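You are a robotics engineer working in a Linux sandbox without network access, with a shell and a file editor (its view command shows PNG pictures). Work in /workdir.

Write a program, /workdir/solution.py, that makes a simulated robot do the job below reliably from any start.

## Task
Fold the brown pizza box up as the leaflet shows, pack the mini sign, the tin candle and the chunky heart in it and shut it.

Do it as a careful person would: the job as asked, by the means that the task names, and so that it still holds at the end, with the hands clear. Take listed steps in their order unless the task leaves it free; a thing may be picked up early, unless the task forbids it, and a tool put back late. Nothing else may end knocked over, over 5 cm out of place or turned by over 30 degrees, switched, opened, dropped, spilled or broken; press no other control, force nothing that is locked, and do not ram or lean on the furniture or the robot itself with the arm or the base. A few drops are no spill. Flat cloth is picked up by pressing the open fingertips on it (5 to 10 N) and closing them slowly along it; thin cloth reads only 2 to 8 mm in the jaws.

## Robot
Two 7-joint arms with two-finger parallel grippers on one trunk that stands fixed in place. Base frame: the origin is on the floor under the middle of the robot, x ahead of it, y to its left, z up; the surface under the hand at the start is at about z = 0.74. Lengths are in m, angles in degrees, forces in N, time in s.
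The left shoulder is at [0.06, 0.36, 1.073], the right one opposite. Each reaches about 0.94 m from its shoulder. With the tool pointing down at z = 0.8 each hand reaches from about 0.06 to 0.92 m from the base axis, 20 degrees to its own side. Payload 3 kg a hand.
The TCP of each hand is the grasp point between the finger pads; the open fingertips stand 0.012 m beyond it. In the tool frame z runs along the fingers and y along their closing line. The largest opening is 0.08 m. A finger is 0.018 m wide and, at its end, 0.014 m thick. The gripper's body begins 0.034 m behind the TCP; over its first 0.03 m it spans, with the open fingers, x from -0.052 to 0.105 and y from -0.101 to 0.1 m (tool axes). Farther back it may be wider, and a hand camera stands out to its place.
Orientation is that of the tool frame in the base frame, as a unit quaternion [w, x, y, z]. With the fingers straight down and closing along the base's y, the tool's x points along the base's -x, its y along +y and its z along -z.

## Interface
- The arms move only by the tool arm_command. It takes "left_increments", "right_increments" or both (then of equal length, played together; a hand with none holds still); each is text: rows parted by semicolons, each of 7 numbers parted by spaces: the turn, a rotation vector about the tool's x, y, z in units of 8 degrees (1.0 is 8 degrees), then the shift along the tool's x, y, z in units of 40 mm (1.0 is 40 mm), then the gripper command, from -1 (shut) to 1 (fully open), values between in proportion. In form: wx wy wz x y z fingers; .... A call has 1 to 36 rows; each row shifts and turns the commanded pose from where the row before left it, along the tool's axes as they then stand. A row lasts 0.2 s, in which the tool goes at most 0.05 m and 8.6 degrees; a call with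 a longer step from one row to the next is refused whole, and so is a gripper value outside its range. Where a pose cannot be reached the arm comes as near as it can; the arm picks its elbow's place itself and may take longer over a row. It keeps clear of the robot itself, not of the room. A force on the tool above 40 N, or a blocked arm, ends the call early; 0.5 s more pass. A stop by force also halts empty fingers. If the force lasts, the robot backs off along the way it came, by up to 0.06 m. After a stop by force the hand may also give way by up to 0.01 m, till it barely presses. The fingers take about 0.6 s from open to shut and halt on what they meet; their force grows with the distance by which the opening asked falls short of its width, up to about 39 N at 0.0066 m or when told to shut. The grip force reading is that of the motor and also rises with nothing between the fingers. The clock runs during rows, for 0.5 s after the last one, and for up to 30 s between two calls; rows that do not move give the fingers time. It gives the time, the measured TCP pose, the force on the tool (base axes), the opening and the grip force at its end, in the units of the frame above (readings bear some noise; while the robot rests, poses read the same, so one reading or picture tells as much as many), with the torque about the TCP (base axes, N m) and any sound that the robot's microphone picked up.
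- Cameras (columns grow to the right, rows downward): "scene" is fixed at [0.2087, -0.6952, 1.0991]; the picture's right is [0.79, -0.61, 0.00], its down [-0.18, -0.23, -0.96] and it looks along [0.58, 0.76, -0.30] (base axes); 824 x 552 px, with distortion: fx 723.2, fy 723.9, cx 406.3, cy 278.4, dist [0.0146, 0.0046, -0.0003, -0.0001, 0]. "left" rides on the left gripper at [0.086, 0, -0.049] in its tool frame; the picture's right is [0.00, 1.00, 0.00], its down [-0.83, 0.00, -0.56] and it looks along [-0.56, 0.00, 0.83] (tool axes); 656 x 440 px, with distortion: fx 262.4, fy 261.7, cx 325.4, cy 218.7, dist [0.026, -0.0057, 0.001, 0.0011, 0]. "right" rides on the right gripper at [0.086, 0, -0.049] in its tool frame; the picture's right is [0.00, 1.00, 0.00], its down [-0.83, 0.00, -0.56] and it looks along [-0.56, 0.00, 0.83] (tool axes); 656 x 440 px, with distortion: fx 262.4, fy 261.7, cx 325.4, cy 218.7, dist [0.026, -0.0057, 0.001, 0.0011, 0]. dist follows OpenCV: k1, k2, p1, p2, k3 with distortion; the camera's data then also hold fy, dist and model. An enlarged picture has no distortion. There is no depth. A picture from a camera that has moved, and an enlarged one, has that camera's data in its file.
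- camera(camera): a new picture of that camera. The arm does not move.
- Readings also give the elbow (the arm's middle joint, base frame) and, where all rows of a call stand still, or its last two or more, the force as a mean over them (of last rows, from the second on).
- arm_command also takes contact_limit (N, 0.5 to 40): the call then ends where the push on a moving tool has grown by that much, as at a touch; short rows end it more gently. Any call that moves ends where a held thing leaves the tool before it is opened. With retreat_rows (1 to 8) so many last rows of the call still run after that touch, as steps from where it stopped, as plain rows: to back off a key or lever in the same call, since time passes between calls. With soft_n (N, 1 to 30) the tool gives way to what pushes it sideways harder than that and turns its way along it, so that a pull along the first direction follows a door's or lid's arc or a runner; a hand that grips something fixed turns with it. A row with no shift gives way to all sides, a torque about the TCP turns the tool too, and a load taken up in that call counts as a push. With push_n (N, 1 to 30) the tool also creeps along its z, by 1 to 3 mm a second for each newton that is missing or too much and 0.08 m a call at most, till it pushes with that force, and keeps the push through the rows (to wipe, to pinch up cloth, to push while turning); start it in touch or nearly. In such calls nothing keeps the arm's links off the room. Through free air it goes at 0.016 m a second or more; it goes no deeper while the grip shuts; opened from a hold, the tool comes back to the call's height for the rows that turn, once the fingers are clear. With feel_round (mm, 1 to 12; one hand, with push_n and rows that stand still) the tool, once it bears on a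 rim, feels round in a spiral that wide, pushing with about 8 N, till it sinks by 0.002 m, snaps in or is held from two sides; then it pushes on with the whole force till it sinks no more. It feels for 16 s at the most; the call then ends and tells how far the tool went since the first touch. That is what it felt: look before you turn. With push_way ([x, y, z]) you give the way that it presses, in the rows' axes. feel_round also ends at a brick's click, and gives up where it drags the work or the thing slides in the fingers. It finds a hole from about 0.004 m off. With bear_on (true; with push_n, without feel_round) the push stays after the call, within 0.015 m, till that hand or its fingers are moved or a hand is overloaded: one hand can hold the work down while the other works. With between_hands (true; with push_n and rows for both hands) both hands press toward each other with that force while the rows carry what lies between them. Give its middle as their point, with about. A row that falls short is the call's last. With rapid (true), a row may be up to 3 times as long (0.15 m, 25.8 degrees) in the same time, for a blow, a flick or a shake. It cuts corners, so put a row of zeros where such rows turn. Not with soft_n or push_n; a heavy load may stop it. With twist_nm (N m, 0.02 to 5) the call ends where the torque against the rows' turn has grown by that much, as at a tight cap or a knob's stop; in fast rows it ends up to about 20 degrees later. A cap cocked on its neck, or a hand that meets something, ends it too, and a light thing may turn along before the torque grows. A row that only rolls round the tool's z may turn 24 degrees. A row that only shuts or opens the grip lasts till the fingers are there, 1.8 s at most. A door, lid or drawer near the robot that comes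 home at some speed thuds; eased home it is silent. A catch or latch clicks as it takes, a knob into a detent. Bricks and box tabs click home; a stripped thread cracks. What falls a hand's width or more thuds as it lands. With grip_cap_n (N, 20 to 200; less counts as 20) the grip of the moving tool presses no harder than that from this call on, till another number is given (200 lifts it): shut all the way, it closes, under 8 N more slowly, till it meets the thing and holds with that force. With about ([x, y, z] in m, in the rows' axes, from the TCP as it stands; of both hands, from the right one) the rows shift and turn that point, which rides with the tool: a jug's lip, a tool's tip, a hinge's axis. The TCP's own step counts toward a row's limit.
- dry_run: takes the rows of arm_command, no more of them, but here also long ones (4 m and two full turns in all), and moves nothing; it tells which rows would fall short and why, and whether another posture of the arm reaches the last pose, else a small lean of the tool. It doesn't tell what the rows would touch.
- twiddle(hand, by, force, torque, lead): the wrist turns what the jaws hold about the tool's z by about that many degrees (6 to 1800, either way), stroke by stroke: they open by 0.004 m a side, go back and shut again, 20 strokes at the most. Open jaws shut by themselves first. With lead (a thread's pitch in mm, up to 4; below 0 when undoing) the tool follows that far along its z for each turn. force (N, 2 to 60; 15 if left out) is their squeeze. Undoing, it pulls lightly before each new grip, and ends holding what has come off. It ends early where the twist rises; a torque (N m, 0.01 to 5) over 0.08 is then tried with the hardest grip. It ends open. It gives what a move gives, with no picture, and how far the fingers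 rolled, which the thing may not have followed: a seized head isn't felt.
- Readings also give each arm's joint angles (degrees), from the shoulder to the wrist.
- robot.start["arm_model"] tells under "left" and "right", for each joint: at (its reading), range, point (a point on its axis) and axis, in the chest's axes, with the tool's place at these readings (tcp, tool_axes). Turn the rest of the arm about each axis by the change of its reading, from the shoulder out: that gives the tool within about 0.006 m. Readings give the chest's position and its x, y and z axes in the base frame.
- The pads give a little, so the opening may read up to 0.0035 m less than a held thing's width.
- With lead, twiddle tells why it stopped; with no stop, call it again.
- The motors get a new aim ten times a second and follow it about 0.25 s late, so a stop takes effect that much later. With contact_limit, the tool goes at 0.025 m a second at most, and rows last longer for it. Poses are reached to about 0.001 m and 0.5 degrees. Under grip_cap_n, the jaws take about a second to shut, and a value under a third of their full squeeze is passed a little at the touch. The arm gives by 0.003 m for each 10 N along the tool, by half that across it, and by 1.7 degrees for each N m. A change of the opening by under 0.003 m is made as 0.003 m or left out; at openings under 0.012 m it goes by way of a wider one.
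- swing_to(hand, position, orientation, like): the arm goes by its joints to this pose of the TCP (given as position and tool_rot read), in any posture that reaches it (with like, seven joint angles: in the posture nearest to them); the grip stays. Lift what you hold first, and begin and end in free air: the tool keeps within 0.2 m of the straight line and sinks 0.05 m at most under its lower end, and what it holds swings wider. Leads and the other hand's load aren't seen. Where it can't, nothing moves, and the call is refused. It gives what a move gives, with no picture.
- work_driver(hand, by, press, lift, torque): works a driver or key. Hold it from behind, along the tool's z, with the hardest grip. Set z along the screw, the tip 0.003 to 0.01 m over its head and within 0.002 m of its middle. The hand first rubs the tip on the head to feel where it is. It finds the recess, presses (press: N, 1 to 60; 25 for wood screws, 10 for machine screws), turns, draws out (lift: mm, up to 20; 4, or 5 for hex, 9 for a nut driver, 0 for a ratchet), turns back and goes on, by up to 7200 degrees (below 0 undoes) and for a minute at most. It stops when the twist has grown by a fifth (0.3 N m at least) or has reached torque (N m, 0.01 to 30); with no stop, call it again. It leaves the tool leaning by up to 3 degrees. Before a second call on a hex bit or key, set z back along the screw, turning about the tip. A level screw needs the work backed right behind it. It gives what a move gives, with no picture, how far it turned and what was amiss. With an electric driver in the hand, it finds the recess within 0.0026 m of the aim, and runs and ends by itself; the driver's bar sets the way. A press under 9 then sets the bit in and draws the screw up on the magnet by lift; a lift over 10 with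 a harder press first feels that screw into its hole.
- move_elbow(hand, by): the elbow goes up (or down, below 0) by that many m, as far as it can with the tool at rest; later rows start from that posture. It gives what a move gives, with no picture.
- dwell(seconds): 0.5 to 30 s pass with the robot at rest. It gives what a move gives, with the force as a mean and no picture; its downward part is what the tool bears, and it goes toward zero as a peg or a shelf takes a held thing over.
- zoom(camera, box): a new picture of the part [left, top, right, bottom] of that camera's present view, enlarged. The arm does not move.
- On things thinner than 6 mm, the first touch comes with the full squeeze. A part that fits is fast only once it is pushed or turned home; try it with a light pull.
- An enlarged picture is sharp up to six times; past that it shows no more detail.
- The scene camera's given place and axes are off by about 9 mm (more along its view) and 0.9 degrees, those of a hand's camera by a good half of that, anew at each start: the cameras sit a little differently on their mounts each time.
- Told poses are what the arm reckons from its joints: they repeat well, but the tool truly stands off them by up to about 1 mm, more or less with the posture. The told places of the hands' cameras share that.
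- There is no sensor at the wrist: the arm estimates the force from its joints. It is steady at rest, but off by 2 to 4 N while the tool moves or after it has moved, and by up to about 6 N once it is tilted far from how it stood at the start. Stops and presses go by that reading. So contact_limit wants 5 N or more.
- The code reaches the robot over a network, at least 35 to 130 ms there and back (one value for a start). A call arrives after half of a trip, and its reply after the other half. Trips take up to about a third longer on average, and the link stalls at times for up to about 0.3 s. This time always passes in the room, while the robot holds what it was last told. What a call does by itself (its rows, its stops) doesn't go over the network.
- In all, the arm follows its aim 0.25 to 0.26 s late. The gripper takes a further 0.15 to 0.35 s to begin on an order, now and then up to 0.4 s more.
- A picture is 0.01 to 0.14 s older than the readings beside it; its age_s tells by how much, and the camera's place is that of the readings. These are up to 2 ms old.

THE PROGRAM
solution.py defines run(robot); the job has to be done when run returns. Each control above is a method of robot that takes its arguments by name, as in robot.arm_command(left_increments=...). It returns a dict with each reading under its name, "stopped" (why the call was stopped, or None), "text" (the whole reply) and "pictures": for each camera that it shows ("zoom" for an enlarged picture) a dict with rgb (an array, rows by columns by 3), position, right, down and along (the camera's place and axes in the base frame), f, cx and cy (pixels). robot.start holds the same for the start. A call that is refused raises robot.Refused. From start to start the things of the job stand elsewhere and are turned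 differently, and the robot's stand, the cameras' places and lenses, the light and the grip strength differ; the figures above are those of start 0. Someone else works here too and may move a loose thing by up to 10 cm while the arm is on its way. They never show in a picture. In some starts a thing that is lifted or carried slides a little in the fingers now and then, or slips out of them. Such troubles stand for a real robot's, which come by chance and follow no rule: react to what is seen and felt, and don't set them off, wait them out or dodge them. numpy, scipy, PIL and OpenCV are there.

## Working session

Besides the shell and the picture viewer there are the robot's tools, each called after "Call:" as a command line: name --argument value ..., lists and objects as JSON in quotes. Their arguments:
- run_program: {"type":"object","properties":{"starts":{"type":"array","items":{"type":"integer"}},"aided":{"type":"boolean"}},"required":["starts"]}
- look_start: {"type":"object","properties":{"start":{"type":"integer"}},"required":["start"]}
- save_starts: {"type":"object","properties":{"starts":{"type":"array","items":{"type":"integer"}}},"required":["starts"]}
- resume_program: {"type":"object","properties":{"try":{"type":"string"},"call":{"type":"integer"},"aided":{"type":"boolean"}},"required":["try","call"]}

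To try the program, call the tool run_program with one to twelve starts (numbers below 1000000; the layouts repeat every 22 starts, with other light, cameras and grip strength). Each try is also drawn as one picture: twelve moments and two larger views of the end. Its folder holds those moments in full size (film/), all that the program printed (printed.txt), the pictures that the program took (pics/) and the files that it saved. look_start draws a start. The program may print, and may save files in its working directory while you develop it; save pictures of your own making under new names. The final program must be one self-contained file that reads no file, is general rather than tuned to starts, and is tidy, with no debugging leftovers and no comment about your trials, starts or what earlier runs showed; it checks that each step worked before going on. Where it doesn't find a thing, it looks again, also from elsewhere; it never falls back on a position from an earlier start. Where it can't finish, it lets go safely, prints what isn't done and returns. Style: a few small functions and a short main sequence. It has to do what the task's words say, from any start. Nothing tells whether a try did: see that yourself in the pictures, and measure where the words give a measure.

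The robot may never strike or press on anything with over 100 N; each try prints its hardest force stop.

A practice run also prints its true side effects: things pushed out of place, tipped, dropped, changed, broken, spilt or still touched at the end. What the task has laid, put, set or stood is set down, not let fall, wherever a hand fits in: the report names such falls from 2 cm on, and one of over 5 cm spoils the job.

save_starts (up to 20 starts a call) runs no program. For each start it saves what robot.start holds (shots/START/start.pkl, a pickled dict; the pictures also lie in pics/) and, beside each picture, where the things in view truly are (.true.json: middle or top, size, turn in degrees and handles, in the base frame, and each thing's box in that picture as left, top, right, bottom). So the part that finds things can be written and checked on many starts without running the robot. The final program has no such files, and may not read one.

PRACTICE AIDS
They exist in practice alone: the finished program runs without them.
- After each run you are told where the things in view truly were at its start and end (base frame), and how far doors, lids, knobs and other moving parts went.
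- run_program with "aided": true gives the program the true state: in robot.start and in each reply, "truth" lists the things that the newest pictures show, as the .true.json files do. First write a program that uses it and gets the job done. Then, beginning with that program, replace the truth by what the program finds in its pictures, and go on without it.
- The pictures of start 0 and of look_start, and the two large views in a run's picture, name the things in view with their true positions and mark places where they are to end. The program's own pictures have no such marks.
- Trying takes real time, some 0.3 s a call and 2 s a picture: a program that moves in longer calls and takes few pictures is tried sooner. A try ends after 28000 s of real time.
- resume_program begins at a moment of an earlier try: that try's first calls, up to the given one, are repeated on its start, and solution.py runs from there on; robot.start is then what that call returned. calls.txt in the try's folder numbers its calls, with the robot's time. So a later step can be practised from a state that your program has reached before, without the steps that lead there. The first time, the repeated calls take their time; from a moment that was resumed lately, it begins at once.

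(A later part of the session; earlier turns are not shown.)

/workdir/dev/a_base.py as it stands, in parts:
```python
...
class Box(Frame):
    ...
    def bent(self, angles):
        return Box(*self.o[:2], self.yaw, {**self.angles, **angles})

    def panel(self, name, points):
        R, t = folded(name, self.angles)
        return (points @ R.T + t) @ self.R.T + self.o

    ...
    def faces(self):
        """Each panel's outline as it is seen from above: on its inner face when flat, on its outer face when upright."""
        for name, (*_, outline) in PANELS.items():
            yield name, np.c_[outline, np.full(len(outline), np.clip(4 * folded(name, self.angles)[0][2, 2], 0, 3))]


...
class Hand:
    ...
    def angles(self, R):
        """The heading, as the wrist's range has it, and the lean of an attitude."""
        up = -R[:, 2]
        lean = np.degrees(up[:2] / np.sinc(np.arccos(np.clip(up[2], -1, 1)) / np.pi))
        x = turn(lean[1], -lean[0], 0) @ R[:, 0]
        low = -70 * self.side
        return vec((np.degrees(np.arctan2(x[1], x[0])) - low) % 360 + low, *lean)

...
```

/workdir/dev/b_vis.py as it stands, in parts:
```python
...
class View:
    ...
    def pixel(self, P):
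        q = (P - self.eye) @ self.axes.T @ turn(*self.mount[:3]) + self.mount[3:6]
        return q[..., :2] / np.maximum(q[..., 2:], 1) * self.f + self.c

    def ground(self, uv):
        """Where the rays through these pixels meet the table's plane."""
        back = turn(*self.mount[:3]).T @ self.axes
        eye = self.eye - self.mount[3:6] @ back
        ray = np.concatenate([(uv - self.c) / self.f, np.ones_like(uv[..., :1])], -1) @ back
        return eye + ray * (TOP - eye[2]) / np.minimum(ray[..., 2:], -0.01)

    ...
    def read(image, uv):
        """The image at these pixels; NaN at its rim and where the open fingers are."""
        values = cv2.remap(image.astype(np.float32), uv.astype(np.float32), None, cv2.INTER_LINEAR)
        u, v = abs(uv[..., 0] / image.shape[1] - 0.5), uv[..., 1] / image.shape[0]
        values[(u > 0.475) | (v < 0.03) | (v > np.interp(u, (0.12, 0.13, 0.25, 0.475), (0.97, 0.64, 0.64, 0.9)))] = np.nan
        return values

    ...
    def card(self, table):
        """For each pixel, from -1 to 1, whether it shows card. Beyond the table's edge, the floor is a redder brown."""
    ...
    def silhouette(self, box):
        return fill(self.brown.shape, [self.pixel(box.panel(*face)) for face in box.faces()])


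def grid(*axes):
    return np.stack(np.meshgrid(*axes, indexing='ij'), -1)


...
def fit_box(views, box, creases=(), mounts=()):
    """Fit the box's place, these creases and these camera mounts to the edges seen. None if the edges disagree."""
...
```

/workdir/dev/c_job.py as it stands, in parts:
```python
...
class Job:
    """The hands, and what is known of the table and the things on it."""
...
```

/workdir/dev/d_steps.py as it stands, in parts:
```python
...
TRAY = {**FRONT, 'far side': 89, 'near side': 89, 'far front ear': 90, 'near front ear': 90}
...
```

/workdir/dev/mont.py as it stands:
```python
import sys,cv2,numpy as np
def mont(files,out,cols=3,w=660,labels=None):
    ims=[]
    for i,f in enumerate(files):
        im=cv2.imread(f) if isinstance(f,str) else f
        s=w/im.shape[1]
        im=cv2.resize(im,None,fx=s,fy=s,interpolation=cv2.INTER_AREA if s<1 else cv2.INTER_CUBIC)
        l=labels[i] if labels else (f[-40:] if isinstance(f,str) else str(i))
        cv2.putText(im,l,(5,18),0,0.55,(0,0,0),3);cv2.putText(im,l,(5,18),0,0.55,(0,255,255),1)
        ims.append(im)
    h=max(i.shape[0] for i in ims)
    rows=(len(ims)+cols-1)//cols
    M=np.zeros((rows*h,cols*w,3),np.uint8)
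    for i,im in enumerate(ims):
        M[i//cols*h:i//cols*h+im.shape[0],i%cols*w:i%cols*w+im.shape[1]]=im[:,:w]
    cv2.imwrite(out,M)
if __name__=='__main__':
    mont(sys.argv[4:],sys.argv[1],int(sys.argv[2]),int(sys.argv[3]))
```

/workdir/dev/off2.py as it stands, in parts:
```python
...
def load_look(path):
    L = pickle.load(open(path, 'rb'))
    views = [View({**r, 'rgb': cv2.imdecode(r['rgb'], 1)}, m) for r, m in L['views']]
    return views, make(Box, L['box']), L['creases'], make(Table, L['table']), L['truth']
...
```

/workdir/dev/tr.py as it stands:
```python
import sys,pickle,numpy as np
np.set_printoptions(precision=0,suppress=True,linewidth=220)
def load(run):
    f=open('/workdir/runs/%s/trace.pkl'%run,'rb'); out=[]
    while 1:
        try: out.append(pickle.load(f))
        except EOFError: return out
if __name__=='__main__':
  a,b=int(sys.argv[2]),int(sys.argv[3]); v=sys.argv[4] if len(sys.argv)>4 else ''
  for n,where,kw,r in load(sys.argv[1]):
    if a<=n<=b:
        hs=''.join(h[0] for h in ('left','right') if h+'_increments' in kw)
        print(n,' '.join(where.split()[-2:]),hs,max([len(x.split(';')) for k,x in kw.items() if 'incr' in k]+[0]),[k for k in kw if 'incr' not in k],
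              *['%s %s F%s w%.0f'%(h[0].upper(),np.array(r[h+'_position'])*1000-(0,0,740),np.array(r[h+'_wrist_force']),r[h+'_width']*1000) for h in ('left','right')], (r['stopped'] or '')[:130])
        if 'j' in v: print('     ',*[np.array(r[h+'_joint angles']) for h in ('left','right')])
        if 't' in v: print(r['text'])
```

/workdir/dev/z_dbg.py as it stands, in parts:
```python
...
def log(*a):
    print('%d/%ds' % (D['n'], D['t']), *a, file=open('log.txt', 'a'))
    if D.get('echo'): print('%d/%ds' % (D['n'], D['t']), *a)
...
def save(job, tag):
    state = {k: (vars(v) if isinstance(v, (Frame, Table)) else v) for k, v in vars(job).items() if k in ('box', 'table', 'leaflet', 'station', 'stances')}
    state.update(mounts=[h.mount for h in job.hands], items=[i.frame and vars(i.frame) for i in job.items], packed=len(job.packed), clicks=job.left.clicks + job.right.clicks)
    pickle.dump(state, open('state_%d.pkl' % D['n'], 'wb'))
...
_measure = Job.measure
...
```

```bash
cd /workdir; python dev/tr.py 124_start14 149 182 | cut -c1-175 | sed 's/_g:1[0-9]*//; s/stopped in row/row/'
```

```text
149 hold:894  l 4 ['bear_on', 'push_n', 'push_way'] L [647. 177.  63.] F[-3.  1. 28.] w80 R [ 659. -370.  272.] F[ 1. -1.  2.] w80 
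150 enter:253  r 15 [] L [647. 177.  63.] F[-2.  1. 29.] w80 R [775.  12.  37.] F[ 2. -1.  1.] w0 
151 sweep_ear:1008  r 26 [] L [647. 177.  63.] F[-1.  1. 28.] w80 R [702. -26.  37.] F[ 3. -1. -0.] w0 
152 shift:236  r 2 [] L [647. 177.  63.] F[-0.  0. 27.] w80 R [702. -27. 101.] F[ 3. -0. -1.] w0 
153 enter:253  r 9 [] L [647. 177.  63.] F[-1. -0. 27.] w80 R [529.  -0.  36.] F[ 2. -1. -0.] w0 
154 sweep_ear:1008  r 26 [] L [647. 177.  63.] F[1. 1. 2.] w80 R [591.  36.  39.] F[ 3. -0.  1.] w0 row 21 (left hand): the force on the tool passed its limi
155 leave:257  l 4 [] L [647. 177. 129.] F[ 1.  0. -0.] w80 R [591.  35.  39.] F[ 3. -1.  1.] w0 
156 leave:257  r 5 [] L [647. 176. 129.] F[ 1. -0. -0.] w80 R [591.  35. 129.] F[ 3. -1.  0.] w0 
157 _fresh:1398 views:604 lr 10 [] L [654. 243. 242.] F[ 0. -0.  1.] w80 R [ 672. -207.  243.] F[1. 0. 2.] w80 
160 fold:1272 stand_back:670 lr 6 [] L [659. 429. 272.] F[-0. -1.  2.] w80 R [ 660. -370.  273.] F[ 0. -1.  1.] w80 
161 stand_back:674 take_posture:231  0 ['hand', 'position', 'orientation', 'like'] L [660. 429. 272.] F[ 0. -0.  0.] w80 R [ 660. -369.  273.] F[ 1. -1.  2.] w80 
162 enter:253  l 18 [] L [ 611. -104.   23.] F[-1. -0.  2.] w60 R [ 660. -369.  273.] F[ 1. -0.  1.] w80 
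163 shift:236  l 18 ['contact_limit'] L [ 611. -104.   18.] F[1. 1. 3.] w60 R [ 660. -370.  273.] F[ 2. -0.  1.] w80 row 14 (left hand): the force on the too
164 hold:894  l 4 ['bear_on', 'push_n', 'push_way'] L [ 611. -104.   17.] F[-3.  4. 27.] w60 R [ 660. -369.  273.] F[ 1. -1.  1.] w80 
165 enter:253  r 12 [] L [ 611. -104.   17.] F[-3.  2. 29.] w60 R [ 721. -169.   21.] F[ 3. -1.  3.] w80 
166 bite:936  r 1 [] L [ 611. -104.   17.] F[-3.  2. 28.] w60 R [ 721. -169.   21.] F[ 2. -1.  3.] w80 
167 shift:236  r 18 ['contact_limit'] L [ 611. -104.   17.] F[-3.  2. 28.] w60 R [ 721. -170.   17.] F[ 2. -2.  4.] w80 row 14 (right hand): the force on the
168 shift:236  r 15 ['contact_limit'] L [ 611. -104.   17.] F[-2.  2. 28.] w60 R [ 716. -170.   17.] F[ 6. -2.  2.] w80 row 11 (right hand): the force on the
169 bite:940  r 6 ['push_n', 'push_way'] L [ 610. -104.   17.] F[-4.  2. 29.] w60 R [ 714. -171.   17.] F[15. -2.  2.] w80 
170 lift_edge:953  r 8 ['push_n', 'push_way'] L [ 610. -104.   17.] F[-5.  2. 28.] w60 R [ 705. -169.   36.] F[ 1. -1.  1.] w80 
171 leave:257  r 3 [] L [ 610. -104.   17.] F[-5.  2. 29.] w60 R [ 731. -170.   36.] F[ 2. -1.  2.] w80 
172 bite:936  r 1 [] L [ 610. -104.   17.] F[-5.  3. 30.] w60 R [ 722. -169.   22.] F[ 2. -1.  2.] w80 
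173 shift:236  r 18 ['contact_limit'] L [ 610. -104.   17.] F[-4.  2. 29.] w60 R [ 722. -169.   17.] F[ 2. -2.  4.] w80 row 16 (right hand): the force on the
174 shift:236  r 15 ['contact_limit'] L [ 610. -104.   17.] F[-5.  2. 29.] w60 R [ 714. -170.   18.] F[ 7. -0.  1.] w80 
175 bite:940  r 6 ['push_n', 'push_way'] L [ 610. -104.   17.] F[-5.  2. 29.] w60 R [ 713. -170.   18.] F[15. -1.  2.] w80 
176 bend:982  r 36 [] L [ 610. -105.   17.] F[-6.  1. 29.] w60 R [ 690. -169.   55.] F[ 7. -0.  2.] w46 
177 bend:983  r 7 [] L [ 610. -105.   17.] F[-5.  0. 28.] w60 R [ 699. -169.   45.] F[ 2. -2.  2.] w76 
178 jaws:239  r 5 [] L [ 610. -105.   17.] F[-5.  0. 29.] w60 R [ 698. -169.   44.] F[ 2. -2.  2.] w80 
179 leave:257  r 2 [] L [ 610. -105.   17.] F[-6.  0. 29.] w60 R [ 723. -169.   45.] F[ 2. -2.  2.] w80 
180 leave:257  r 5 [] L [ 610. -105.   17.] F[-5.  0. 29.] w60 R [ 724. -168.  130.] F[ 2. -1.  1.] w80 
181 jaws:239  l 5 [] L [ 610. -104.   18.] F[1. 1. 4.] w71 R [ 724. -168.  129.] F[ 2. -2.  1.] w80 row 1 (left hand): the force on the tool passed its limit
182 leave:257  l 6 [] L [ 610. -104.  129.] F[ 1.  0. -0.] w80 R [ 724. -168.  129.] F[ 2. -2.  0.] w80 
```

```bash
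cd /workdir; python dev/tr.py 124_start14 285 322 j | cut -c1-150 | sed 's/_g:1[0-9]*//; s/stopped in row/row/'; grep -A22 '^285/' runs/124_start14/log.txt | grep sight
```

```text
286 pick:751 stand_back:670 lr 10 [] L [660. 431. 272.] F[1. 1. 1.] w80 R [ 658. -370.  272.] F[0. 0. 1.] w80 
      [-23.  14.  18. 111.  -5.  57. -93.] [-13.  12.  12. 112.  -3.  56. -88.]
288 pick:754  r 7 [] L [660. 430. 272.] F[1. 1. 1.] w80 R [ 735. -364.  260.] F[-0. -1.  2.] w75 
      [-23.  14.  18. 111.  -5.  57. -93.] [ -7.  26.   8.  94.  -4.  61. -58.]
289 sight:743  r 4 [] L [660. 430. 272.] F[0. 1. 1.] w80 R [ 736. -364.  126.] F[-1. -2.  2.] w80 
      [-23.  14.  18. 111.  -5.  57. -93.] [ -6.  36.   7.  97.  -5.  46. -57.]
291 pick:762  r 2 [] L [660. 430. 272.] F[-0.  0. -0.] w80 R [ 736. -363.   65.] F[ 1. -1.  2.] w75 
      [-23.  14.  18. 111.  -5.  57. -93.] [ -6.  43.   6.  97.  -6.  41. -56.]
292 pick:763  r 8 ['contact_limit'] L [660. 430. 272.] F[-0.  1.  1.] w80 R [ 737. -363.   44.] F[-1. -1.  2.] w75 row 7 (right hand
      [-23.  14.  18. 111.  -5.  57. -93.] [ -6.  46.   6.  95.  -6.  40. -56.]
293 pick:768  r 3 [] L [660. 430. 272.] F[0. 2. 2.] w80 R [ 736. -362.  125.] F[ 0. -2. -0.] w80 
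      [-23.  14.  18. 111.  -5.  57. -93.] [ -6.  36.   7.  98.  -6.  46. -56.]
294 pick:751 stand_back:670 lr 8 [] L [660. 430. 272.] F[-0.  1.  1.] w80 R [ 657. -369.  271.] F[ 1. -1.  1.] w80 
      [-23.  14.  18. 111.  -5.  57. -93.] [-12.  12.  12. 113.  -4.  55. -88.]
296 pick:754  r 7 [] L [660. 430. 272.] F[1. 1. 0.] w80 R [ 734. -361.  260.] F[ 2. -2.  1.] w75 
      [-23.  14.  18. 111.  -5.  57. -93.] [ -6.  26.   7.  94.  -4.  60. -57.]
297 sight:743  r 4 [] L [660. 430. 272.] F[ 1. -0.  2.] w80 R [ 736. -361.  126.] F[ 0. -1.  1.] w80 
      [-23.  14.  18. 111.  -5.  57. -93.] [ -6.  36.   6.  98.  -6.  46. -56.]
299 pick:751 stand_back:670 lr 8 [] L [660. 430. 272.] F[1. 2. 1.] w80 R [ 657. -369.  271.] F[ 1. -1.  1.] w80 
      [-23.  14.  18. 111.  -5.  57. -93.] [-12.  12.  12. 113.  -3.  55. -89.]
301 pick:754  r 7 [] L [660. 430. 272.] F[1. 1. 1.] w80 R [ 735. -317.  260.] F[ 0. -1.  1.] w75 
      [-23.  14.  18. 111.  -5.  57. -93.] [ -3.  26.   8.  93.  -4.  61. -54.]
302 sight:743  r 4 [] L [660. 430. 272.] F[2. 0. 1.] w80 R [ 696. -318.  125.] F[ 1. -0.  1.] w80 
      [-23.  14.  18. 111.  -5.  57. -93.] [ -3.  31.   7. 108.  -6.  41. -52.]
304 pick:762  r 2 [] L [660. 430. 272.] F[-1.  1.  0.] w80 R [ 696. -319.   64.] F[ 1. -2.  2.] w75 
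      [-23.  14.  18. 111.  -5.  57. -93.] [ -2.  38.   6. 107.  -7.  36. -52.]
305 pick:763  r 8 ['contact_limit'] L [660. 430. 272.] F[-1.  1. -0.] w80 R [ 696. -319.   24.] F[ 1. -2.  2.] w75 
      [-23.  14.  18. 111.  -5.  57. -93.] [ -2.  42.   6. 106.  -7.  32. -51.]
306 jaws:239  r 5 [] L [660. 430. 272.] F[-1.  1. -0.] w80 R [ 696. -319.   24.] F[ 0. -2.  2.] w53 
      [-23.  14.  18. 111.  -5.  57. -93.] [ -2.  42.   6. 106.  -7.  32. -51.]
307 lower:777  r 27 [] L [660. 430. 272.] F[0. 2. 0.] w80 R [735.  82.  84.] F[ 1. -1. -1.] w53 
      [-23.  13.  18. 111.  -5.  57. -93.] [ 30.  79.  14.  27. -15.  75. -84.]
308 shift:236  r 36 ['contact_limit'] L [660. 430. 272.] F[-0.  2.  1.] w80 R [735.  81.  76.] F[-0. -1.  1.] w53 row 24 (right hand
      [-23.  13.  18. 111.  -5.  57. -93.] [ 30.  80.  12.  26. -12.  74. -84.]
309 leave:257  l 2 [] L [660. 430. 272.] F[0. 2. 1.] w80 R [735.  81.  76.] F[-1. -1.  1.] w53 
      [-23.  13.  18. 111.  -5.  57. -93.] [ 30.  80.  12.  26. -12.  74. -84.]
310 jaws:239  r 5 [] L [660. 430. 272.] F[0. 2. 1.] w80 R [735.  81.  76.] F[-0. -1.  1.] w78 
      [-23.  13.  18. 111.  -5.  57. -93.] [ 30.  80.  12.  26. -12.  74. -84.]
311 leave:257  r 4 [] L [660. 430. 272.] F[-0.  0.  0.] w80 R [736.  82. 129.] F[ 1. -1.  0.] w78 
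      [-23.  13.  18. 111.  -5.  57. -93.] [ 30.  72.   9.  32. -10.  76. -84.]
312 _fresh:1398 views:604 lr 21 [] L [638. 395. 292.] F[-1.  0.  0.] w80 R [734.  80. 195.] F[ 2. -2.  1.] w78 
      [-21.   8.  18. 115.  -3.  58. -77.] [ 31.  69.   9.  28.  -9.  83. -85.]
315 _fresh:1398 views:604 lr 15 [] L [639. 394. 292.] F[ 1. -0.  1.] w80 R [731.  79. 217.] F[-1. -2.  0.] w78 
      [-21.   8.  18. 115.  -3.  58. -77.] [ 31.  69.   9.  26.  -9.  86. -85.]
318 _fresh:1398 views:604 lr 9 [] L [639. 395. 292.] F[ 2. -1.  1.] w80 R [730.  78. 227.] F[ 1. -1.  1.] w78 
      [-21.   8.  18. 115.  -3.  58. -77.] [ 31.  67.   9.  28.  -9.  86. -85.]
321 pick:751 stand_back:670 lr 13 [] L [639. 395. 292.] F[1. 2. 2.] w80 R [729.  77. 238.] F[0. 0. 1.] w78 
      [-21.   8.  18. 115.  -3.  58. -77.] [ 32.  64.   4.  30.  -4.  85. -86.]
322 leave:257  l 2 [] L [639. 395. 292.] F[1. 2. 2.] w80 R [729.  78. 238.] F[0. 0. 1.] w78 
      [-21.   8.  18. 115.  -3.  58. -77.] [ 32.  64.   4.  30.  -4.  85. -86.]
290/671s   sight tin candle True [ 737.7 -362.     0. ] err [1.7 1.  0. ]
298/683s   sight tin candle True [ 697.2 -317.8    0. ] err [1.2 1.2 0. ]
303/690s   sight tin candle True [ 697.4 -319.     0. ] err [1.4 0.  0. ]
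338/734s   sight tin candle True [653.4  20.    0. ] err [-145.6 -100.     0. ]
```

```bash
cd /workdir; cat dev/b_vis.py; cat dev/t10.py
```

```text
# ------------------------------------------------------------------ seeing

XS, YS = np.arange(330, 1150, 4.0), np.arange(-680, 640, 4.0)


class View:
    """A hand camera's picture, its colours measured against the table's grey.

    `mount` holds the camera's errors: a turn, a shift, and by how many pixels colours bleed."""

    def __init__(self, picture, mount):
        self.mount = mount
        self.eye, self.axes = vec(*picture['position']) * 1000, np.array([picture[k] for k in ('right', 'down', 'along')])
        self.f, self.c = vec(picture['f'], picture['fy']), vec(picture['cx'], picture['cy'])
        K = vec([self.f[0], 0, self.c[0]], [0, self.f[1], self.c[1]], [0, 0, 1])
        rgb = cv2.GaussianBlur(cv2.undistort(picture['rgb'], K, vec(*picture['dist'])).astype(np.float32) + 1, (0, 0), 0.8)
        sample = self.plan(rgb, np.arange(540, 920, 4), np.arange(-440, 400, 4), 0).reshape(-1, 3)
        sample = sample[sample.min(1) > 50] if (sample.min(1) > 50).any() else rgb.reshape(-1, 3)
        warmth = sample[:, 0] / sample[:, 2]
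        self.rgb = rgb / np.median(sample[warmth < np.percentile(warmth, 10) + 0.1], 0)
        red, green, blue = np.moveaxis(self.rgb, 2, 0)
        light, self.warmth = self.rgb.mean(2), red - blue
        self.brown = np.clip(self.warmth / light / 0.15 - 0.7, 0, 1) * (red < 1.8 * green)
        # These two are above 1 on what is red or white, and below it on the table and the card.
        self.red = (red - 2 * green + blue) / light / 0.3
        self.white = light / 1.13 * np.clip(2 - self.warmth / light / 0.11, 0, 1)

    def pixel(self, P):
        q = (P - self.eye) @ self.axes.T @ turn(*self.mount[:3]) + self.mount[3:6]
        return q[..., :2] / np.maximum(q[..., 2:], 1) * self.f + self.c

    def ground(self, uv):
        """Where the rays through these pixels meet the table's plane."""
        back = turn(*self.mount[:3]).T @ self.axes
        eye = self.eye - self.mount[3:6] @ back
        ray = np.concatenate([(uv - self.c) / self.f, np.ones_like(uv[..., :1])], -1) @ back
        return eye + ray * (TOP - eye[2]) / np.minimum(ray[..., 2:], -0.01)

    @staticmethod
    def read(image, uv):
        """The image at these pixels; NaN at its rim and where the open fingers are."""
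        values = cv2.remap(image.astype(np.float32), uv.astype(np.float32), None, cv2.INTER_LINEAR)
        u, v = abs(uv[..., 0] / image.shape[1] - 0.5), uv[..., 1] / image.shape[0]
        values[(u > 0.475) | (v < 0.03) | (v > np.interp(u, (0.12, 0.13, 0.25, 0.475), (0.97, 0.64, 0.64, 0.9)))] = np.nan
        return values

    def plan(self, image, xs, ys, z):
        """The image as a map of the level z above the table."""
        return self.read(image, self.pixel(grid(xs, ys, [TOP + z])[:, :, 0]))

    def card(self, table):
        """For each pixel, from -1 to 1, whether it shows card. Beyond the table's edge, the floor is a redder brown."""
        uv = grid(*map(np.arange, self.brown.shape))[..., ::-1].astype(float)
        over_table = table.holds(self.ground(uv))
        hue = cv2.blur((self.rgb[..., 1] - self.rgb[..., 2]) / np.maximum(self.warmth, 0.01), (5, 5))
        usual = np.median(np.r_[hue[over_table & (self.brown > 0.9)], 0.58])
        likely = np.where(over_table, 1, np.clip((hue - usual) / 0.03 + 1.3, -1, 1))
        return np.nan_to_num(self.read(self.brown * (1 + likely) - 1, uv))

    def hide(self, points):
        """Take no notice of the colours of the thing that these points span."""
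        hidden = cv2.dilate(fill(self.brown.shape, [hull(np.clip(self.pixel(points), -2000, 2000))]), np.ones((13, 13))) > 0
        self.white[hidden] = self.brown[hidden] = np.nan

    def silhouette(self, box):
        return fill(self.brown.shape, [self.pixel(box.panel(*face)) for face in box.faces()])


def grid(*axes):
    return np.stack(np.meshgrid(*axes, indexing='ij'), -1)


def hull(points):
    return cv2.convexHull(points.astype(np.float32))[:, 0]


def fill(shape, polygons):
    mask = np.zeros(shape, np.float32)
    for polygon in polygons:
        cv2.fillPoly(mask, [np.round(np.clip(polygon, -2000, 2000) * 16).astype(np.int32)], 1, shift=4)
    return mask


def cells(points):
    """Row and column of these places in a map over XS and YS."""
    return (points[..., :2] - (XS[0], YS[0])) / (XS[1] - XS[0])


def covered(polygons, margin):
    """The map of what lies within `margin` of these polygons."""
    free = 1 - fill((len(XS), len(YS)), [cells(polygon)[:, ::-1] for polygon in polygons])
    return cv2.distanceTransform(free.astype(np.uint8), cv2.DIST_L2, 5) * (XS[1] - XS[0]) <= margin


def common(views, colour, xs, ys, z):
    """How much of a colour all the views that see a place find there."""
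    return np.nan_to_num(np.fmin.reduce([view.plan(getattr(view, colour), xs, ys, z) for view in views]))


def above(plan, level):
    return np.clip((plan - level) / 0.12 + 0.5, 0, 1)


def match(plan, xs, ys, shape, yaws, rim, shadow=()):
    """The frame in which a shape best matches a map, and how much it stands out from its rim (0 to 1).

    What the shape covers when shifted by `shadow` may look like it or not."""
    cell, best = xs[1] - xs[0], []
    half, width = int((norm(np.concatenate(shape), axis=1).max() + 3 * rim) / cell), int(rim / cell) * 2 + 1
    plan = np.pad(plan, half)
    for yaw in yaws:
        polygons = [polygon @ turn(0, 0, yaw)[:2, :2].T for polygon in shape]
        shadows = [hull(np.r_[polygon, polygon + shadow]) for polygon in polygons if len(shadow)]
        inside, most = (fill((2 * half + 1,) * 2, [p[:, ::-1] / cell + half for p in some]) for some in (polygons, polygons + shadows))
        around = cv2.dilate(most, cv2.getStructuringElement(cv2.MORPH_ELLIPSE, (width, width))) - most
        _, score, _, (j, i) = cv2.minMaxLoc(cv2.matchTemplate(plan, inside / inside.sum() - around / around.sum(), cv2.TM_CCORR))
        best.append((score, xs[i], ys[j], yaw))
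    score, *pose = max(best)
    return Frame(*pose), score


class Table:
    """The top's edges: the first long line in front of the flat blank, and two lines the top's width apart."""

    WIDTH = 818

    def __init__(self, views, box):
        maps = np.array([view.plan(view.rgb, XS, YS, 0) for view in views])
        maps[:, covered(box.outlines(), 12)] = np.nan
        across = self.lines(maps[:, :, abs(YS + 40) < 380], 30) * (XS < box.at(0, -80)[0])
        if across.max() < 0.1:
            raise Stopped("the table's edge was not seen")
        self.near = np.average(XS, weights=across ** 2 * (abs(XS - XS[across >= 0.1].max() + 3) < 6))
        along = self.lines(maps[:, abs(XS - self.near - 200) < 185].swapaxes(1, 2), 10)
        rights = np.arange(YS[0], YS[-1] - self.WIDTH)
        both = np.interp(rights, YS, along) * np.interp(rights + self.WIDTH, YS, along)
        if both.max() < 0.02:
            raise Stopped("the table's sides were not seen")
        self.right, self.left = rights[both.argmax()] + vec(0, self.WIDTH)

    @staticmethod
    def lines(maps, least):
        """For each row of the maps, the change of colour across most of it, in the view that shows it best."""
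        steps = norm(maps[:, 2:] - maps[:, :-2], axis=-1)
        return np.pad(np.max([[np.percentile(row[row > 0], 35) if (row > 0).sum() > least else 0 for row in rows] for rows in steps], 0), 1)

    def holds(self, P, margin=0):
        return (P[..., 0] > self.near + margin) & (P[..., 1] > self.right + margin) & (P[..., 1] < self.left - margin)


def find_leaflet(views, box, table):
    """Points all over the leaflet, which leans back from its lower edge."""
    where = table.holds(grid(XS, YS), 10) & (abs(XS - table.near - 400) < 130)[:, None] & ~covered(box.outlines(), 4)
    printed = [np.maximum(above(view.plan(view.white, XS, YS, 5), 1), view.plan(view.brown, XS, YS, 5)) for view in views]
    foot, score = match(np.nan_to_num(np.fmin.reduce(printed)) * where, XS, YS, [vec(*rect(0, 24, -210, 210))], range(-30, 31, 2), 28, (400, 0))
    if score < 0.4:
        raise Stopped('the leaflet was not seen')
    return np.array([foot.at(0.5 * z, y, z) for y in range(-210, 211, 12) for z in range(0, 270, 12)])


def find_box(views, angles):
    """Roughly where the box is, from the brown that is seen."""
    footprint = [outline[:, :2] for outline in Box(0, 0, 0, angles).outlines() if outline[:, 2].max() < TOP + 70]
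    frame, _ = match(common(views, 'brown', XS, YS, 3), XS, YS, footprint, range(-180, 180, 3), 20)
    return Box(*frame.o[:2], frame.yaw, angles)


def guess_angles(views, box, table, expected):
    """Bend these creases and slide the box lengthwise, so that its silhouette best covers what looks like card."""
    evidence = [view.card(table) for view in views]

    def support(bent):
        surprise = sum(abs(bent.angles[crease] - angle) for crease, angle in expected.items())
        return sum((view.silhouette(bent) * e).sum() for view, e in zip(views, evidence)) - 2 * surprise

    sprung, unchanged = ({crease: 0.55 * angle for crease, angle in expected.items()}, {crease: box.angles.get(crease, 0) for crease in expected})
    box = max([box.bent(angles).moved(box.sub(0, y, 0)) for angles in (expected, sprung, unchanged) for y in range(-36, 37, 12)], key=support)
    for crease in expected:
        box = max(box, *[box.bent({crease: angle}) for angle in range(0, 111, 10)], key=support)
    return box


def edge_marks(view, box, reach):
    """Points on the box's silhouette, panel by panel, with where their edge is seen and the way across it."""
    mask, steps, marks = view.silhouette(box), np.arange(-reach - 2, reach + 2.1, 0.5), []
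    for name, face in box.faces():
        points, sides = along_outline(face, 5)
        uv = view.pixel(box.panel(name, points))
        along = view.pixel(box.panel(name, points + 0.01 * sides)) - uv
        across = along[:, ::-1] * (1, -1) / (norm(along, axis=1, keepdims=True) + 1e-9)
        cover = view.read(mask, uv[:, None] + across[:, None] * vec(-4, -2, 2, 4)[:, None])
        across *= np.where(cover[:, :1] > 0.5, 1, -1)
        warmth, brown = (view.read(image, uv[:, None] + across[:, None] * steps[:, None]) for image in (view.warmth, view.brown))
        fall = np.nan_to_num((warmth[:, :-8] - warmth[:, 8:]) * (brown[:, :-8] - brown[:, 8:] > 0.4))
        weights = np.fmax(-np.diff(warmth), 0) ** 2 * (abs(np.arange(len(steps) - 1) - fall.argmax(1)[:, None] - 3.5) < 5)
        seen = uv + across * (weights @ (steps[1:] - 0.25) / (weights.sum(1) + 1e-9))[:, None]
        keep = (abs(cover @ (1, 1, -1, -1)) == 2) & np.isfinite(warmth).all(1) & (fall.max(1) > 0.1)
        if keep.any():
            marks.append((view, name, points[keep], seen[keep], across[keep]))
    return marks


def fit_box(views, box, creases=(), mounts=()):
    """Fit the box's place, these creases and these camera mounts to the edges seen. None if the edges disagree."""
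    x = start = vec(*box.o[:2], box.yaw, *[box.angles[crease] for crease in creases], *np.ravel(mounts))
    spread = vec(20, 20, 5, *[4] * len(creases), *[0.5, 0.5, 0.5, 5, 5, 7, 1] * len(mounts))

    def state(x):
        for mount, value in zip(mounts, x[3 + len(creases):].reshape(-1, 7)):
            mount[:] = value
        return Box(*x[:3], {**box.angles, **dict(zip(creases, x[3:]))})

    def misses(x):
        now = state(x)
        return np.concatenate([[], *[((view.pixel(now.panel(name, points)) - seen) * across).sum(1) + view.mount[6]
                                     for view, name, points, seen, across in marks]])

    for reach in (14, 10, 6, 6):
        marks = [mark for view in views for mark in edge_marks(view, state(x), reach)]
        x = least_squares(lambda x: np.r_[np.arctan(misses(x) * 4 / reach) * reach / 4, (x - start) / spread], x, x_scale=spread, max_nfev=8).x
    agree = abs(misses(x)) < 2
    return state(x) if agree.sum() > max(70, 0.7 * len(agree)) else None


class Item:
    """A thing to pack. It is gripped across its own y axis, and looks the same when turned by `period`."""

    def __init__(self, name, colour, outline, height, width, period, spot):
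        self.name, self.colour, self.outline, self.height = name, colour, np.array(outline), height
        self.width, self.period, self.spot, self.frame = width, period, spot, None

    def points(self, frame):
        rim = along_outline(self.outline, 8)[0]
        return np.array([frame.at(*p, z) for p in rim for z in (self.height - 12, self.height)])

    def gone(self, views):
        """Whether bare table shows where the item was."""
        top = np.array([[self.frame.at(*p, self.height) for p in along_outline(0.7 * self.outline, 4)[0]]])
        own, brown = (vec(*[view.read(getattr(view, colour), view.pixel(top)).mean() for view in views]) for colour in (self.colour, 'brown'))
        return ((own < 1) & (brown < 0.2)).any() and not (own > 1).any()

    def best_match(self, views, xs, ys, yaws, flank=()):
        """Where the item's top matches best, be it in light or in shade; None if it is not clearly seen."""
        lettering = np.ones((int(2.5 / (xs[1] - xs[0])) * 2 + 1,) * 2)
        plan = cv2.morphologyEx(common(views, self.colour, xs, ys, self.height), cv2.MORPH_CLOSE, lettering)
        matches = [match(above(plan, level), xs, ys, [self.outline], yaws, 10, flank) for level in (0.7, 0.85, 1, 1.12)]
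        frame, score = max(matches, key=lambda found: found[1])
        return frame if score > 0.72 else None

    def find(self, views, table):
        """Look for the item all over the table; True if it is seen."""
        xs, ys = np.arange(table.near - 20, table.near + 530, 2.5), np.arange(table.right - 20, table.left + 20, 2.5)
        frame = self.best_match(views, xs, ys, range(0, self.period, 6))
        if frame:
            self.frame = frame
            self.sight(min(views, key=lambda view: norm(view.eye - frame.o)), 70)
        return bool(frame)

    def sight(self, view, around=150):
        """Place the item exactly from one close view, in which its flanks show too; True if it is seen."""
        frame = self.frame
        for reach, cell in ((around, 2), (60, 0.7)):
            xs, ys = (np.arange(-reach, reach, cell) + frame.o[i] for i in (0, 1))
            yaws = range(0, self.period, 6) if cell > 1 else frame.yaw + np.arange(-6, 6.1, 1.5) * (self.period > 1)
            frame = self.best_match([view], xs, ys, yaws, (view.eye - frame.o)[:2] * self.height / (view.eye[2] - TOP))
            if not frame:
                return False
        self.frame = frame
        return True


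def things_to_pack():
    """The items, each with its place in the box and the heading of the hand that sets it there."""
    a = np.arange(0, 360, 10)
    heart = np.c_[28 * sin(a) ** 3, 1.76 * (2.5 + 13 * cos(a) - 5 * cos(2 * a) - 2 * cos(3 * a) - cos(4 * a))]
    return [Item('mini sign', 'white', rect(-45, 45, -25, 25), 22, 49.3, 180, (28, 19, 270)),
            Item('tin candle', 'white', 25.5 * np.c_[cos(a), sin(a)], 32, 52.7, 1, (-42, 25, 360)),
            Item('chunky heart', 'red', heart, 20, 48.8, 360, (-26, -47, 90))]
exec(open('/workdir/dev/off2.py').read())
log=lambda *a: None
def show(tag,views,box,cr,table,T):
    if len(cr)==7: cr=FRONT
    job=Job.__new__(Job); job.box=box; job.table=table; job.locked=TRAY if box.angles.get('front wall')==89.3 and 'front wall' not in cr else {}
    t=time.time(); f=_measure(job,views,box,cr); A=true_angles(T); tp=true_pose(T)
    print(tag, f and tp is not None and vec(*f.o[:2],f.yaw)-tp, ' '.join('%s=%s(%s)'%(short(c),'%.0f'%f.angles[c] if f else '-','%.0f'%A[c] if c in A else '') for c in cr), '%.1fs'%(time.time()-t), flush=True)
for run in sys.argv[1:]:
    fs=sorted(glob.glob('/workdir/runs/%s/look_*.pkl'%run),key=lambda f:int(f.split('_')[-1][:-4]))
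    for f in fs:
        views,box,cr,table,T=load_look(f)
        show(f[14:-4],views,box,cr,table,T)
```

```bash
cd /workdir; cat dev/off2.py; ls runs/124_start6/ | tr '\n' ' '; cat > /tmp/v1.py <<'E'
exec(open('/workdir/dev/off2.py').read())
from PIL import Image
rows=[]
for f in sys.argv[1:]:
    views,box,cr,table,T=load_look(f)
    job=Job.__new__(Job); job.box=box; job.table=table; job.locked=TRAY
    fit=_measure(job,views,box,cr)
    ims=[]
    for v in views:
        im=np.clip(v.rgb*140,0,255).astype(np.uint8).copy()
        for name,face in fit.faces():
            cv2.polylines(im,[np.round(v.pixel(fit.panel(name,face))).astype(np.int32)],True,(0,255,0),1)
        ims.append(im[:, 60:600])
        ims.append(np.repeat(((v.card(table)+1)*127).astype(np.uint8)[...,None],3,2)[:,60:600])
    rows.append(np.concatenate(ims,1))
Image.fromarray(np.concatenate(rows,0)).resize((1620,330*len(rows))).save('/tmp/v.png')
E
python /tmp/v1.py runs/124_start6/look_404.pkl runs/124_start6/look_420.pkl
```

```text
import sys, json, glob, pickle, time
for f in ('a_base', 'b_vis', 'c_job', 'd_steps', 'e_main', 'z_dbg'): exec(open(f'/workdir/dev/{f}.py').read())
sys.path.insert(0, '/workdir/dev')
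from mont import mont
def make(cls, d):
    o = cls.__new__(cls); o.__dict__.update(d); return o
def pic(path):
    d = json.load(open(path + '.json')); d['rgb'] = cv2.imread(path + '.png')[..., ::-1].copy(); return d
def load_look(path):
    L = pickle.load(open(path, 'rb'))
    views = [View({**r, 'rgb': cv2.imdecode(r['rgb'], 1)}, m) for r, m in L['views']]
    return views, make(Box, L['box']), L['creases'], make(Table, L['table']), L['truth']
def true_angles(T): return {NAMES.get(n[16:], n[16:]): t['now'] for n, t in T.items() if 'now' in t}
def draw(view, box, marks=True, mode='rgb'):
    im = np.clip(view.rgb[..., ::-1] * 130, 0, 255).astype(np.uint8).copy() if mode == 'rgb' else np.repeat(np.clip(getattr(view, mode) * 255, 0, 255).astype(np.uint8)[..., None], 3, 2)
    if box is not None:
        for face in box.faces():
            cv2.polylines(im, [np.round(view.pixel(box.panel(*face)) * 16).astype(np.int32)], True, (0, 255, 0), 1, cv2.LINE_AA, 4)
        if marks:
            for _, name, points, seen, across in edge_marks(view, box, 6):
                for p in seen: cv2.circle(im, tuple(np.round(p).astype(int)), 1, (0, 0, 255), -1)
    return im
calls.txt film film.png log.txt look_109.pkl look_138.pkl look_165.pkl look_181.pkl look_213.pkl look_227.pkl look_245.pkl look_269.pkl look_284.pkl look_299.pkl look_313.pkl look_332.pkl look_34.pkl look_352.pkl look_371.pkl look_390.pkl look_404.pkl look_420.pkl look_435.pkl look_449.pkl look_45.pkl look_463.pkl look_78.pkl look_94.pkl pics printed.txt solution.py state_109.pkl state_138.pkl state_165.pkl state_181.pkl state_213.pkl state_227.pkl state_245.pkl state_269.pkl state_284.pkl state_299.pkl state_313.pkl state_332.pkl state_34.pkl state_352.pkl state_371.pkl state_390.pkl state_404.pkl state_420.pkl state_435.pkl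 state_449.pkl state_45.pkl state_463.pkl state_6.pkl state_78.pkl state_94.pkl trace.pkl 
```

View /tmp/v.png

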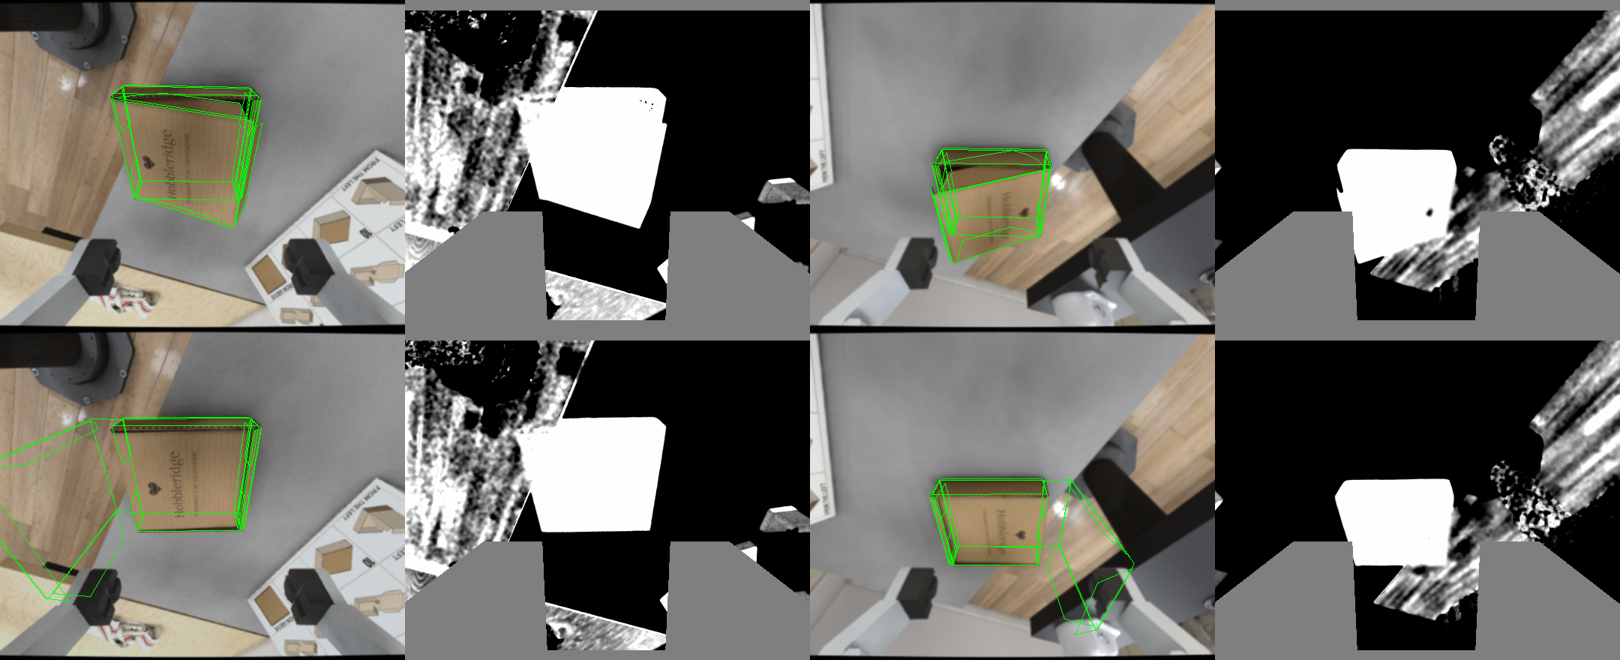

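```bash
cd /workdir; cat > /tmp/v2.py <<'E'
exec(open('/workdir/dev/off2.py').read())
np.set_printoptions(precision=2)
for f in sys.argv[1:]:
    views,box,cr,table,T=load_look(f)
    job=Job.__new__(Job); job.box=box; job.table=table; job.locked=TRAY if box.angles.get('front wall')==89.3 else {}
    fit=fit_box(views,box.bent(cr),[]) or box
    for v in views:
        uv=grid(*map(np.arange,v.brown.shape))[...,::-1].astype(float)
        g=v.ground(uv); ok=np.isfinite(v.read(v.brown,uv))&(v.brown>0.8)
        sil=v.silhouette(fit)
        card=ok&(cv2.erode(sil,np.ones((9,9)))>0); floor=ok&(cv2.dilate(sil,np.ones((21,21)))==0)&(g[...,0]<table.near-5)&(g[...,0]>table.near-250)
        light=v.rgb.mean(2); sat=v.warmth/light
        hue=cv2.blur((v.rgb[...,1]-v.rgb[...,2])/np.maximum(v.warmth,0.01),(5,5))
        L=np.log(light); tex=cv2.blur(abs(cv2.GaussianBlur(L,(0,0),1)-cv2.GaussianBlur(L,(0,0),3)),(11,11))*100
        print(f[5:-4], *['%s %s|%s'%(n,np.percentile(a[card],(10,50,90)),np.percentile(a[floor],(10,50,90)) if floor.sum()>50 else '') for n,a in (('hue',hue),('sat',sat),('li',light),('tx',tex))])
E
python /tmp/v2.py runs/124_start6/look_420.pkl runs/124_start6/look_78.pkl runs/124_start10/look_436.pkl runs/124_start14/look_60.pkl runs/124_start14/look_266.pkl $(ls runs/114_start12/look_* | head -1)
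```

```text
124_start6/look_420 hue [0.55 0.56 0.57]|[0.5  0.53 0.56] sat [0.43 0.46 0.53]|[0.27 0.32 0.39] li [0.49 0.84 0.97]|[0.78 0.99 1.1 ] tx [0.55 1.58 9.97]|[0.66 1.18 3.63]
124_start6/look_420 hue [0.54 0.56 0.57]|[0.5  0.53 0.55] sat [0.45 0.47 0.66]|[0.25 0.31 0.4 ] li [0.49 0.91 1.02]|[0.64 1.09 1.22] tx [0.33 1.74 6.59]|[0.56 1.15 8.49]
124_start6/look_78 hue [0.56 0.57 0.58]|[0.49 0.52 0.56] sat [0.34 0.37 0.4 ]|[0.26 0.32 0.39] li [0.8  0.98 1.07]|[0.73 0.88 1.08] tx [0.37 0.68 1.73]|[0.63 1.16 7.93]
124_start6/look_78 hue [0.57 0.58 0.58]|[0.5  0.52 0.55] sat [0.35 0.37 0.4 ]|[0.25 0.31 0.37] li [0.93 1.08 1.15]|[0.71 1.06 1.19] tx [0.22 0.49 1.37]|[0.49 1.01 9.49]
124_start10/look_436 hue [0.55 0.56 0.57]|[0.5  0.52 0.55] sat [0.44 0.46 0.56]|[0.28 0.34 0.41] li [0.47 0.86 1.  ]|[0.71 0.91 1.04] tx [0.41 1.38 8.17]|[0.55 1.04 2.95]
124_start10/look_436 hue [0.55 0.56 0.57]|[0.49 0.52 0.54] sat [0.44 0.46 0.63]|[0.27 0.32 0.41] li [0.49 0.89 1.  ]|[0.67 0.92 1.02] tx [0.41 1.74 6.96]|[0.6  1.14 7.68]
124_start14/look_60 hue [0.57 0.58 0.59]|[0.49 0.52 0.55] sat [0.33 0.35 0.37]|[0.27 0.32 0.36] li [0.88 1.02 1.07]|[0.74 0.87 1.02] tx [0.3  0.56 1.37]|[0.57 1.05 3.6 ]
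124_start14/look_60 hue [0.56 0.57 0.58]|[0.48 0.51 0.54] sat [0.36 0.38 0.4 ]|[0.27 0.33 0.39] li [0.93 1.06 1.12]|[0.75 0.93 1.11] tx [0.39 0.67 1.59]|[0.68 1.21 5.21]
124_start14/look_266 hue [0.54 0.56 0.58]|[0.47 0.5  0.53] sat [0.38 0.43 0.6 ]|[0.28 0.33 0.37] li [0.46 0.75 0.93]|[0.76 0.96 1.04] tx [0.52 0.82 4.01]|[0.54 1.18 2.78]
124_start14/look_266 hue [0.53 0.57 0.58]|[0.49 0.52 0.54] sat [0.38 0.44 0.68]|[0.27 0.32 0.42] li [0.45 0.77 1.04]|[0.74 1.04 1.24] tx [0.57 1.56 6.  ]|[0.69 1.24 2.86]
114_start12/look_113 hue [0.57 0.58 0.6 ]|[0.5  0.53 0.56] sat [0.33 0.35 0.39]|[0.27 0.32 0.36] li [0.76 0.98 1.08]|[0.74 0.85 1.01] tx [0.3  0.63 2.09]|[0.58 1.12 3.82]
114_start12/look_113 hue [0.57 0.58 0.59]|[0.5  0.53 0.55] sat [0.35 0.37 0.39]|[0.26 0.32 0.39] li [0.9  1.03 1.1 ]|[0.7  0.9  1.03] tx [0.3  0.58 1.73]|[0.56 1.09 4.69]
```

```bash
cd /workdir; python dev/tr.py 124_start14 334 398 | cut -c1-130 | sed 's/_g:1[0-9]*//; s/stopped in row/row/; s/ R \[.*w80//' | grep -v stand_back | head -50; sed -n '/^335/,$p' runs/124_start14/log.txt | grep sight; ls runs/124_start14/pics | tail -30 | tr '\n' ' '
```

```text
336 pick:754  l 11 [] L [736. 120. 260.] F[-2.  0.  1.] w75 R [ 660. -369.  272.] F[-0. -2.  1.] w78 
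337 sight:743  l 4 [] L [798. 120. 125.] F[0. 1. 0.] w80 R [ 660. -370.  271.] F[ 2. -2.  1.] w78 
341 pick:754  l 14 [] L [737.  18. 259.] F[1. 0. 0.] w75 R [ 660. -372.  272.] F[ 0. -1.  1.] w78 
342 sight:743  l 4 [] L [653.  19. 125.] F[-0. -0.  2.] w80 R [ 660. -371.  272.] F[ 0. -0.  2.] w78 
346 pick:754  l 13 [] L [737.  36. 260.] F[-1.  1. -1.] w75 R [ 660. -372.  272.] F[ 0. -2. -0.] w78 
347 sight:743  l 4 [] L [681.  37. 125.] F[1. 0. 0.] w80 R [ 660. -371.  272.] F[-0. -2.  2.] w78 
349 pick:762  l 2 [] L [682.  37.  65.] F[-1.  1.  1.] w75 R [ 660. -371.  272.] F[-1. -1.  1.] w78 
350 pick:763  l 8 ['contact_limit'] L [681.  37.  24.] F[0. 1. 2.] w75 R [ 660. -371.  272.] F[-0. -1.  1.] w78 
351 jaws:239  l 5 [] L [681.  37.  25.] F[0. 1. 1.] w50 R [ 660. -371.  272.] F[-0. -1.  1.] w78 
352 lower:777  l 26 [] L [635.  88.  86.] F[1. 0. 1.] w50 R [ 660. -371.  272.] F[ 0. -2.  1.] w78 
353 lower:780  l 11 ['contact_limit'] L [635.  87.  54.] F[ 0.  1. -0.] w49 R [ 660. -371.  272.] F[ 1. -1.  1.] w78 stoppe
355 lower:777  l 26 [] L [822. 233.  87.] F[-0.  1.  0.] w49 R [ 660. -371.  272.] F[ 1. -2.  1.] w78 
356 lower:780  l 12 ['contact_limit'] L [822. 233.  30.] F[0. 1. 4.] w49 R [ 660. -371.  272.] F[ 1. -1.  1.] w78 
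357 shift:236  l 24 ['contact_limit'] L [822. 232.  30.] F[-0.  0.  2.] w49 R [ 660. -371.  272.] F[ 1. -2.  1.] w78 stoppe
358 shift:236  l 1 [] L [822. 233.  31.] F[0. 0. 1.] w49 R [ 660. -371.  272.] F[ 1. -2.  1.] w78 
359 jaws:239  l 5 [] L [822. 233.  31.] F[1. 1. 2.] w69 R [ 660. -371.  272.] F[ 1. -2.  1.] w78 
360 shift:236  l 4 [] L [822. 234. 100.] F[ 0. -1. -1.] w69 R [ 660. -371.  272.] F[ 1. -2.  2.] w78 
361 sight:743  l 1 [] L [822. 233. 125.] F[1. 1. 2.] w80 R [ 660. -371.  272.] F[ 0. -1.  1.] w78 
363 _fresh:1398 views:604 lr 17 [] L [618. 112. 253.] F[2. 0. 1.] w80 R [ 698. -121.  252.] F[-1. -1.  1.] w78 
368 pick:754  l 8 [] L [737. 237. 260.] F[1. 0. 1.] w75 R [ 660. -369.  271.] F[-0. -1.  2.] w78 
369 sight:743  l 4 [] L [820. 237. 124.] F[ 1. -0.  0.] w80 R [ 660. -369.  271.] F[-0. -1.  0.] w78 
371 _fresh:1398 views:604 lr 13 [] L [521. 202. 293.] F[2. 0. 0.] w80 R [ 519. -239.  291.] F[ 2. -2.  2.] w78 
374 _fresh:1398 views:604 lr 13 [] L [691. 344. 292.] F[ 0. -0.  1.] w80 R [ 689. -388.  292.] F[-0. -2.  1.] w78 
379 pick:754  l 11 [] L [738. 124. 260.] F[ 0. -0. -1.] w75 R [ 660. -369.  272.] F[ 1. -1.  2.] w78 
380 sight:743  l 4 [] L [799. 122. 125.] F[1. 1. 1.] w80 R [ 660. -369.  272.] F[ 0. -2.  1.] w78 
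384 pick:754  l 9 [] L [738. 218. 259.] F[1. 2. 1.] w75 R [ 659. -369.  272.] F[ 1. -1.  0.] w78 
385 sight:743  l 4 [] L [789. 216. 125.] F[0. 0. 1.] w80 R [ 659. -369.  272.] F[ 1. -1. -0.] w78 
389 pick:754  l 11 [] L [739. 118. 260.] F[-0.  1.  2.] w75 R [ 660. -369.  272.] F[-0. -2.  0.] w78 
390 sight:743  l 4 [] L [798. 116. 124.] F[-0.  1.  0.] w80 R [ 660. -369.  272.] F[ 0. -1. -0.] w78 
394 pick:754  l 9 [] L [738. 217. 259.] F[0. 1. 1.] w75 R [ 659. -369.  272.] F[ 1. -1.  1.] w78 
395 sight:743  l 4 [] L [788. 216. 124.] F[-0.  2.  0.] w80 R [ 660. -369.  272.] F[ 1. -2.  1.] w78 
397 leave:257  l 2 [] L [787. 216. 129.] F[ 2.  2. -1.] w80 R [ 659. -369.  272.] F[ 1. -2.  1.] w78 
398 leave:257  r 2 [] L [787. 216. 129.] F[ 2.  2. -1.] w80 R [ 659. -369.  272.] F[ 1. -2.  1.] w78 
338/734s   sight tin candle True [653.4  20.    0. ] err [-145.6 -100.     0. ]
343/747s   sight tin candle True [681.6  38.2   0. ] err [-117.4  -81.8    0. ]
348/760s   sight tin candle True [682.5  38.4   0. ] err [-116.5  -81.6    0. ]
362/790s   sight tin candle True [820.2 234.9   0. ] err [ 21.2 114.9   0. ]
370/804s   sight tin candle False [820.2 234.9   0. ] err [ 21.2 114.9   0. ]
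381/821s   sight tin candle True [787.8 215.4   0. ] err [-11.2  95.4   0. ]
386/830s   sight tin candle True [797.3 114.9   0. ] err [-1.7 -5.1  0. ]
391/839s   sight tin candle True [786.8 214.5   0. ] err [-12.2  94.5   0. ]
396/848s   sight tin candle True [796.3 117.3   0. ] err [-2.7 -2.7  0. ]
386_left.json 386_left.png 391_left.json 391_left.png 396_left.json 396_left.png 411_left.json 411_left.png 413_left.json 413_left.png 414_right.json 414_right.png 419_left.json 419_left.png 421_left.json 421_left.png 422_right.json 422_right.png 424_left.json 424_left.png 425_right.json 425_right.png 431_left.json 431_left.png 436_left.json 436_left.png 441_left.json 441_left.png 446_left.json 446_left.png 
```

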